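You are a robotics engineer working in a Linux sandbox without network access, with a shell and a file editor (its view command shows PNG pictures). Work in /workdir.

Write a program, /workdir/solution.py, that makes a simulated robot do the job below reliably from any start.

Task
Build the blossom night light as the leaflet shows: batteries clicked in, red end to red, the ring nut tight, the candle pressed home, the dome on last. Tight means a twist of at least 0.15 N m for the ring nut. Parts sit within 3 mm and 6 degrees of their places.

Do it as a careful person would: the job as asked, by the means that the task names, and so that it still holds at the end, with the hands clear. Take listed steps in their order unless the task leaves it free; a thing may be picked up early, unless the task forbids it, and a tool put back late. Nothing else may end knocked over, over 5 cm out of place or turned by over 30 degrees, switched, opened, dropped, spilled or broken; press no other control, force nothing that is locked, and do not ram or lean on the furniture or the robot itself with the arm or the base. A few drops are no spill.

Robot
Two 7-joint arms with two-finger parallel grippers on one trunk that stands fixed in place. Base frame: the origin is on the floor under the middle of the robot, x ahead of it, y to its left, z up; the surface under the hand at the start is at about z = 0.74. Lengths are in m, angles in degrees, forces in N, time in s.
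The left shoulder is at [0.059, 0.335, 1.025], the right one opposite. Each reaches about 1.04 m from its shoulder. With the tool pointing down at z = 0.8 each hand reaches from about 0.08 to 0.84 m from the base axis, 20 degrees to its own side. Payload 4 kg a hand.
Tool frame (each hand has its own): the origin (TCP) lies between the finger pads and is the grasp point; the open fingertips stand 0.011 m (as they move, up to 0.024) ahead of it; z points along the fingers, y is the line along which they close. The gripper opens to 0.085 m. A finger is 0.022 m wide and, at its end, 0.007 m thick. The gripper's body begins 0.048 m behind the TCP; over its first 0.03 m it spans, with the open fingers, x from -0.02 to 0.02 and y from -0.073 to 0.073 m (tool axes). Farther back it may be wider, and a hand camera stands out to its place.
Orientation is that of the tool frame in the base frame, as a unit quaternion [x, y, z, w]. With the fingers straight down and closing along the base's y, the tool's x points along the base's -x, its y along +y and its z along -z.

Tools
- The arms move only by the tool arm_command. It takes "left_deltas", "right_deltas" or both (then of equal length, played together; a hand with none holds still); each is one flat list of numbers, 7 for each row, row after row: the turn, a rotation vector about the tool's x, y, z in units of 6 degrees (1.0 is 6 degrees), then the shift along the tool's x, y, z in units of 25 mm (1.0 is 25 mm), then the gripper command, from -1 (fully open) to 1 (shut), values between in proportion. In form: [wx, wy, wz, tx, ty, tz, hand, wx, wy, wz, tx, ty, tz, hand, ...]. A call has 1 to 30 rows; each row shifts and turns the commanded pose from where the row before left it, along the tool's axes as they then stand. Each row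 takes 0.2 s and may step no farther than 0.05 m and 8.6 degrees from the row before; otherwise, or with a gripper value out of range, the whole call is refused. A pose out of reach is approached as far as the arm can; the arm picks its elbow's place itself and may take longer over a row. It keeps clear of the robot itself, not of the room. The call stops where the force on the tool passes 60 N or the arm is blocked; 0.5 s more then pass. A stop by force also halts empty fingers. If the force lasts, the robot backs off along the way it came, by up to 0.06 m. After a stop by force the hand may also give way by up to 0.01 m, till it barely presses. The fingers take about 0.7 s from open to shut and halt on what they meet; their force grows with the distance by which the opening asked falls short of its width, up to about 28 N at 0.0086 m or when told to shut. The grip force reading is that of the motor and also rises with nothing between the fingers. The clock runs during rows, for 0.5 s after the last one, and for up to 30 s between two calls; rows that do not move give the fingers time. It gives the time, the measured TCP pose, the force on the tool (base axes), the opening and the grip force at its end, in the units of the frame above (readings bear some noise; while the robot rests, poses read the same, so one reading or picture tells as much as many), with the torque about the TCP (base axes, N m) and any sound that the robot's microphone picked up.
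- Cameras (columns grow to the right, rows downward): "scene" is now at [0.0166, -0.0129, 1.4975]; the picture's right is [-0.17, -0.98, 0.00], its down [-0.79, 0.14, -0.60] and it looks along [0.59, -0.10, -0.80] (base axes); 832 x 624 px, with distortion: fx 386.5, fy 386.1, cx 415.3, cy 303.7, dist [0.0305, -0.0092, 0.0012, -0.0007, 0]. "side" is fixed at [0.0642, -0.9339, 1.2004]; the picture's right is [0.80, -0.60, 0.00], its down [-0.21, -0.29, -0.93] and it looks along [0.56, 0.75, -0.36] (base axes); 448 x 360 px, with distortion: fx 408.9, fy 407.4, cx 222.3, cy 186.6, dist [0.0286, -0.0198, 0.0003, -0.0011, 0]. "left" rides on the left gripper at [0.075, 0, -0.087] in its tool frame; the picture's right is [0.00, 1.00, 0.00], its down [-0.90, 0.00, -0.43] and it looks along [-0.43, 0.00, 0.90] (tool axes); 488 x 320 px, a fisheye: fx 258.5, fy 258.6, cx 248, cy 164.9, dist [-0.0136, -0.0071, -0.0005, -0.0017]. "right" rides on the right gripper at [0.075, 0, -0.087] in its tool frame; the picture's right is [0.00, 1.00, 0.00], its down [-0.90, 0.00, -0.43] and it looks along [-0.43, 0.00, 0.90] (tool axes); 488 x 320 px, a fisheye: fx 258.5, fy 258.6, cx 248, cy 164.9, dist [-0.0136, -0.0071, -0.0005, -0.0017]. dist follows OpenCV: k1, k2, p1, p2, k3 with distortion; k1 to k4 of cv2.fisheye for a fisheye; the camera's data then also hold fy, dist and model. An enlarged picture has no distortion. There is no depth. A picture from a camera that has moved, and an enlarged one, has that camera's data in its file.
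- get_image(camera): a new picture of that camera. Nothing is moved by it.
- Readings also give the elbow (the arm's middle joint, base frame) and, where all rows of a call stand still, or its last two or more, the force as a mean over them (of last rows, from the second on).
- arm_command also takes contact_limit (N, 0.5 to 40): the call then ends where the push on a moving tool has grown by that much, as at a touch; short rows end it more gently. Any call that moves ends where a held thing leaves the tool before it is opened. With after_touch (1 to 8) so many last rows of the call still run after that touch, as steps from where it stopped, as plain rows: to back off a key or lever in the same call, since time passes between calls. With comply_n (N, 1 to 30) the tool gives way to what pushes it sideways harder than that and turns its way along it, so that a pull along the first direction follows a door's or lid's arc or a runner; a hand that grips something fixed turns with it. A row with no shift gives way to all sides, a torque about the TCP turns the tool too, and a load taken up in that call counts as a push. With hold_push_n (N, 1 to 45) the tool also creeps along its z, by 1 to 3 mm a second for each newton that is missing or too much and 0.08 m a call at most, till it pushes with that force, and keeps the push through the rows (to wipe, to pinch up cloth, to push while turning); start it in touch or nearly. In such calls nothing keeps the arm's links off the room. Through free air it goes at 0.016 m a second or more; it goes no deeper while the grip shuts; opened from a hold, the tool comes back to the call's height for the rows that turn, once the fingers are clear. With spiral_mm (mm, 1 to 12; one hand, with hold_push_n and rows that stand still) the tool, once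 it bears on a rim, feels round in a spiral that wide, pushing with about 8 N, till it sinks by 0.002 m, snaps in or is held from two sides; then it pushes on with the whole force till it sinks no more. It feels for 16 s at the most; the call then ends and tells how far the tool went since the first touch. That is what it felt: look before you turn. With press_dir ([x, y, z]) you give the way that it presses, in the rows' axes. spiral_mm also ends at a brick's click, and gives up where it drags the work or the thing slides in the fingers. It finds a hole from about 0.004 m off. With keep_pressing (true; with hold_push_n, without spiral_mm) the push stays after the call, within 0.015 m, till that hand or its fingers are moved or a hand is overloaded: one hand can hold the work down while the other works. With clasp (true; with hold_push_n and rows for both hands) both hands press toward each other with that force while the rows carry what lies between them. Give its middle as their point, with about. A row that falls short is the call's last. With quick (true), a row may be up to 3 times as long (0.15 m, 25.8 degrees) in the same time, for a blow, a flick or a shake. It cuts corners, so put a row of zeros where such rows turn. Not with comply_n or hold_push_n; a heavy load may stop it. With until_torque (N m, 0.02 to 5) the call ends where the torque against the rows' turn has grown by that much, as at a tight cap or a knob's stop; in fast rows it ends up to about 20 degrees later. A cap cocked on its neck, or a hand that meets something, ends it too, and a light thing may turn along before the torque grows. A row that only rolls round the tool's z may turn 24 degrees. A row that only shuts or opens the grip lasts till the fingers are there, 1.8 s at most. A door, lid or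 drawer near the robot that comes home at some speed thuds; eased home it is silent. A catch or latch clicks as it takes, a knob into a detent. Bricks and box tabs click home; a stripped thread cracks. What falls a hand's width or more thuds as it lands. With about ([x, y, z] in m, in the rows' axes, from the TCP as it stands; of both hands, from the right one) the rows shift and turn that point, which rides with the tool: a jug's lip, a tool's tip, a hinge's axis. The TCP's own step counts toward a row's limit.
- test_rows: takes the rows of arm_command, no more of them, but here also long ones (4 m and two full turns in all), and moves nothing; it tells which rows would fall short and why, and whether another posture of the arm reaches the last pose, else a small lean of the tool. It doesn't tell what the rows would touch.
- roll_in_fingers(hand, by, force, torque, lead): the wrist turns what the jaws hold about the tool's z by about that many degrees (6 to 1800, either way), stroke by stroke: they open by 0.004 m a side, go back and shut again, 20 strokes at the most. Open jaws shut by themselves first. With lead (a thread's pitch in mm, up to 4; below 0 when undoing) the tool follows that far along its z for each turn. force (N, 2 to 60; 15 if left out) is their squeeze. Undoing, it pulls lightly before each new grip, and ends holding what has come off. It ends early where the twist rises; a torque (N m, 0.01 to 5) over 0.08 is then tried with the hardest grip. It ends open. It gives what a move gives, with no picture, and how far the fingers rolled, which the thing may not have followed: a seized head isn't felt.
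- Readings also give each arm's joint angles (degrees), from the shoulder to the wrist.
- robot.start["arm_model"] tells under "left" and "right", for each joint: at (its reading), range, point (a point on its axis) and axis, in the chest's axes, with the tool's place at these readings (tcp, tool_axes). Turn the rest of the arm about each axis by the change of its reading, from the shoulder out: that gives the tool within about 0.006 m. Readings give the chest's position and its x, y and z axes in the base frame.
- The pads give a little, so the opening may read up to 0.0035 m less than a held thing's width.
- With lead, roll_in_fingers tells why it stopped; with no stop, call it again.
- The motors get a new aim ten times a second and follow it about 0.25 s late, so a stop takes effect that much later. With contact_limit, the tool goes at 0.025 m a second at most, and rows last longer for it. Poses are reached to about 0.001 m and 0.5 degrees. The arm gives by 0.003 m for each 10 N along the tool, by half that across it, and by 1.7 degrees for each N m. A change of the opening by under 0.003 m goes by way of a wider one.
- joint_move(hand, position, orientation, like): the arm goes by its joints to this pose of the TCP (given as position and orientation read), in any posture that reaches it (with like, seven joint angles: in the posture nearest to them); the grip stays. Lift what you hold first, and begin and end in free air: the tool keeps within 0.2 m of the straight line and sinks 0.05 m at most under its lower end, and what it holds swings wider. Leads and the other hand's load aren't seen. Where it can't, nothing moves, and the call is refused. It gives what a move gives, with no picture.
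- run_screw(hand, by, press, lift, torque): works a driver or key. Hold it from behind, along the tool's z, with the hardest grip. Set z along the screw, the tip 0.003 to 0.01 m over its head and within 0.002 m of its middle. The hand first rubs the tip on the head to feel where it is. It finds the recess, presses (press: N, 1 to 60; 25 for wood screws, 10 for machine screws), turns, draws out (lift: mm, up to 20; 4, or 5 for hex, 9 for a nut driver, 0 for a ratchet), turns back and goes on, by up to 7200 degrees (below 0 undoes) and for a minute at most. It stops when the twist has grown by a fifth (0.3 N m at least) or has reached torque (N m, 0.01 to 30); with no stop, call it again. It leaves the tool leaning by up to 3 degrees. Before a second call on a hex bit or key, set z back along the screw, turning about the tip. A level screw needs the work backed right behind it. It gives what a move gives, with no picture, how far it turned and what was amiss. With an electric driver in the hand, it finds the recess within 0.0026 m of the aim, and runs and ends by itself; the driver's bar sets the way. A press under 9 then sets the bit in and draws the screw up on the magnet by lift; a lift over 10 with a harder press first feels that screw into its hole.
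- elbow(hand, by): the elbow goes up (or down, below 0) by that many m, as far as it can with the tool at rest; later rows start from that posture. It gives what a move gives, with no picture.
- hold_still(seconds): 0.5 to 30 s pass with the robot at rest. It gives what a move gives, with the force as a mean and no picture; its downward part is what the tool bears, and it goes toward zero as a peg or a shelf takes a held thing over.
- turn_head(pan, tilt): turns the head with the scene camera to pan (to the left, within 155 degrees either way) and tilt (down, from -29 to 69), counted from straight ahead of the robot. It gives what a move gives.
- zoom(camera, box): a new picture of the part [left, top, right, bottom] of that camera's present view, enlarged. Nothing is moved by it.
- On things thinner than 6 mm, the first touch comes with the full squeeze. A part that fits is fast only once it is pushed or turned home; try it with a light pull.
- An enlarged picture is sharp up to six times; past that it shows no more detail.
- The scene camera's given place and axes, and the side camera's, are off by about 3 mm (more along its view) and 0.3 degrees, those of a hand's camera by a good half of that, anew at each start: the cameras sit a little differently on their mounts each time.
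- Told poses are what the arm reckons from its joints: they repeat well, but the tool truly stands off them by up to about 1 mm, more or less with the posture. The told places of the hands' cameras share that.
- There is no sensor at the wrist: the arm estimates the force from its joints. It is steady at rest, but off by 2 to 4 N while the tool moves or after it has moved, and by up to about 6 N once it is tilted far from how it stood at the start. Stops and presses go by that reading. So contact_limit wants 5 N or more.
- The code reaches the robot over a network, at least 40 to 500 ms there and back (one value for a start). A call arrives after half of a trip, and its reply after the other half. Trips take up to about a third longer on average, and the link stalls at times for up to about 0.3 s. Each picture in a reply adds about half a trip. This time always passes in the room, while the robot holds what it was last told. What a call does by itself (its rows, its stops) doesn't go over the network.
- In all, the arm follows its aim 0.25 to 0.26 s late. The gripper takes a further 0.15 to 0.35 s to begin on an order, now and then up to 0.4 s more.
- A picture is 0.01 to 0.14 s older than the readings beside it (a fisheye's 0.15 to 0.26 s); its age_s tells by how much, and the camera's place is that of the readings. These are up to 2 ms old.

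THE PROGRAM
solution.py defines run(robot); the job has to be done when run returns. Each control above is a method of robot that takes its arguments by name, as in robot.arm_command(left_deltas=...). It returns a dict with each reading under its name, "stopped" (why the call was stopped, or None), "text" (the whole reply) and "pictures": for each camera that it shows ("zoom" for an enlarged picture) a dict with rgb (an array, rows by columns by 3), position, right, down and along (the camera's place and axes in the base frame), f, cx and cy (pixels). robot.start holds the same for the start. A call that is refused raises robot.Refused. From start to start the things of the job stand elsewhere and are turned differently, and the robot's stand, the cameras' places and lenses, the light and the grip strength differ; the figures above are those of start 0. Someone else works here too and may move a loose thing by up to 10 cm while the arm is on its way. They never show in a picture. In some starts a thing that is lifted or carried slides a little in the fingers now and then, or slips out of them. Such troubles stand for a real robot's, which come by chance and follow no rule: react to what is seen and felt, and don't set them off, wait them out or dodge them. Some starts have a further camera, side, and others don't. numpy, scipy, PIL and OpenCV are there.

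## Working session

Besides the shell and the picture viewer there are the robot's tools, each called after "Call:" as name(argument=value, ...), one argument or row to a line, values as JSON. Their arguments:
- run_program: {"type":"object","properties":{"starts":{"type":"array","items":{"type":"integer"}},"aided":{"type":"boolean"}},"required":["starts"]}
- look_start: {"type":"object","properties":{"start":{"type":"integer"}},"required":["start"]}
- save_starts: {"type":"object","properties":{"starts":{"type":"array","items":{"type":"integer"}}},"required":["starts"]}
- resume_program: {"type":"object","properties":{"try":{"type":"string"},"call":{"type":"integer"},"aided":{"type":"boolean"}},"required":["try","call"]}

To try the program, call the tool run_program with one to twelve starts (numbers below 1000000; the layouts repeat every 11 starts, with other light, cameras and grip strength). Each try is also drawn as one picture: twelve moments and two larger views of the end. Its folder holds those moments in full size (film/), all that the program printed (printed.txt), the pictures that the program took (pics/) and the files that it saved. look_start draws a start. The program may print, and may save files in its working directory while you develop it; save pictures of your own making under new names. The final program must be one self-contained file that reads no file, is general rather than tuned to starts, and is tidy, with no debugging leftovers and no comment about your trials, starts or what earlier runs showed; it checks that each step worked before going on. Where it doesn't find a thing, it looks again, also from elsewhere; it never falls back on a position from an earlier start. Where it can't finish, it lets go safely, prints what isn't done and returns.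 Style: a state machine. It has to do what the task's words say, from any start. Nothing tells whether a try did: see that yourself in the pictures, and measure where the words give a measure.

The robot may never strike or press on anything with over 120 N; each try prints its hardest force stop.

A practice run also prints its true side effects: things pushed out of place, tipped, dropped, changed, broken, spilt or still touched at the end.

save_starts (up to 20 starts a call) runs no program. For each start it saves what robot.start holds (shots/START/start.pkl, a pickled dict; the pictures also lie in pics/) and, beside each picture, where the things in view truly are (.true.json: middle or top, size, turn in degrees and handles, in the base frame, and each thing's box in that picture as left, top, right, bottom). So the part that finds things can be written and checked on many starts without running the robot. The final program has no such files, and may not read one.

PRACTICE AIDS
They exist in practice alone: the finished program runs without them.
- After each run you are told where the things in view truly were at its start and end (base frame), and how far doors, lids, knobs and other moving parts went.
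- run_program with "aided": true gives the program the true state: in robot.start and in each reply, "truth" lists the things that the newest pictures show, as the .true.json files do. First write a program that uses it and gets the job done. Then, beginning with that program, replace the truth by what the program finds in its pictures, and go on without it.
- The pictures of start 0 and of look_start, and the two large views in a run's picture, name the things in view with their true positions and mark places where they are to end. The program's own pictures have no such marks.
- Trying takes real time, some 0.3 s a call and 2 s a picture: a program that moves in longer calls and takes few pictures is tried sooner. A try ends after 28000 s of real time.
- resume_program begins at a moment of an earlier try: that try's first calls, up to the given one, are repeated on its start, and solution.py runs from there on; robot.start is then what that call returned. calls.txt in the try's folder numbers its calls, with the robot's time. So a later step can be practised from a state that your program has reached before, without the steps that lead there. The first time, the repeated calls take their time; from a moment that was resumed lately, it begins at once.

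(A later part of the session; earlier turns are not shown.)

View /workdir/v/a.png

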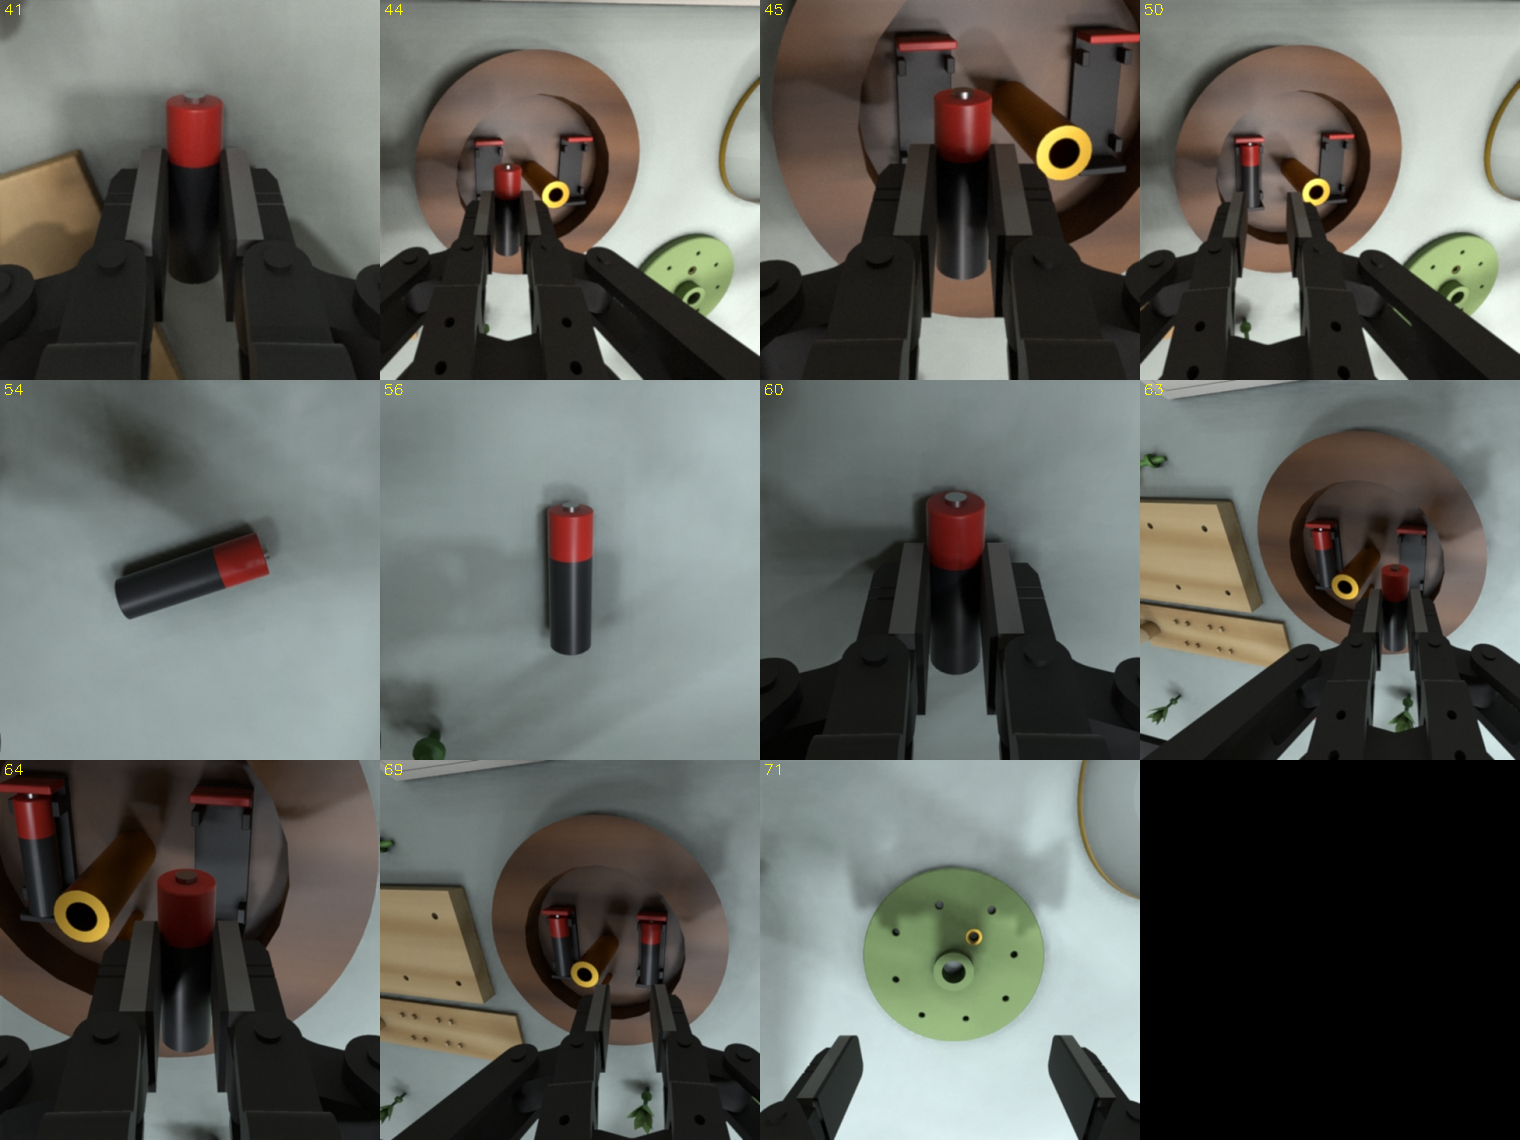

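```bash
cd /workdir && cmp solution.py runs/036_start135/solution.py && echo same; python3 - <<'E'
import cv2,numpy as np
rows=[]
for s,fs in ((133,(60,96,97,103,108)),(134,(58,75,76,82,86))):
    ims=[cv2.resize(cv2.imread(f'runs/036_start{s}/pics/{f:03d}_zoom.png'),(320,320),interpolation=cv2.INTER_AREA) for f in fs]
    for im,f in zip(ims,fs): cv2.putText(im,f'{s}:{f}',(3,14),0,.5,(0,255,255),1)
    rows.append(np.hstack(ims))
cv2.imwrite('v/b.png',np.vstack(rows))
E
for s in $(seq 124 135); do echo "-- $s"; cat runs/036_start$s/printed.txt; done
```

```text
same
-- 124
The night light is built.
-- 125
The night light is built.
-- 126
The night light is built.
-- 127
The night light is built.
-- 128
The night light is built.
-- 129
While planting the leaves: the leaf pick does not find its hole
While setting the dome on: the fingers did not close on the dome
The night light is built.
-- 130
The night light is built.
-- 131
While clicking in the batteries: the battery left the fingers
While planting the leaves: the fingers did not close on the leaf
While planting the leaves: the leaf left the fingers
The night light is built.
-- 132
While setting the dome on: the fingers did not close on the dome
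The night light is built.
-- 133
While clicking in the batteries: the fingers did not close on the battery
The night light is built.
-- 134
While setting the deck on the base: the fingers did not close on the deck
While planting the blossoms: the fingers did not close on the yellow
While setting the dome on: the dome does not go down
The night light is built.
-- 135
While planting the leaves: the fingers did not close on the leaf
While planting the leaves: the leaf pick does not find its hole
While planting the leaves: the leaf pick does not find its hole
The night light is built.
```

View /workdir/v/b.png

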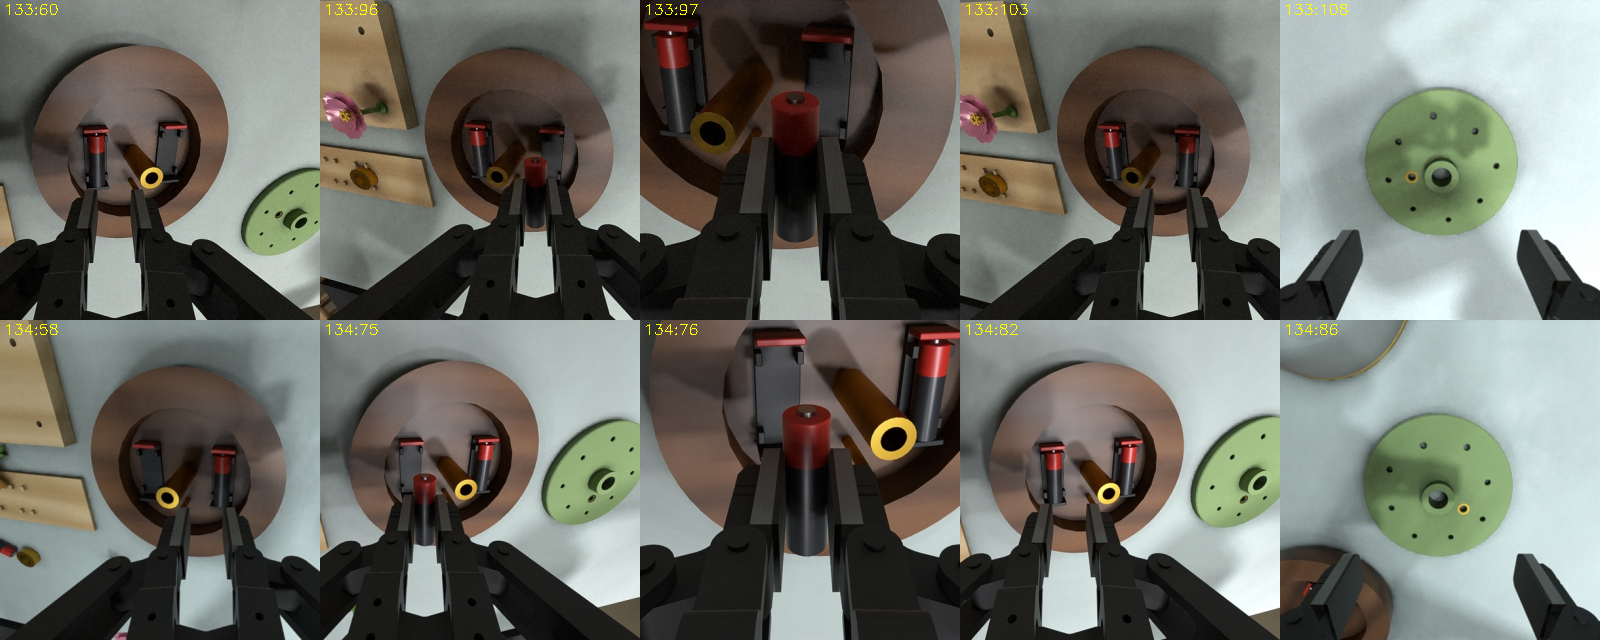

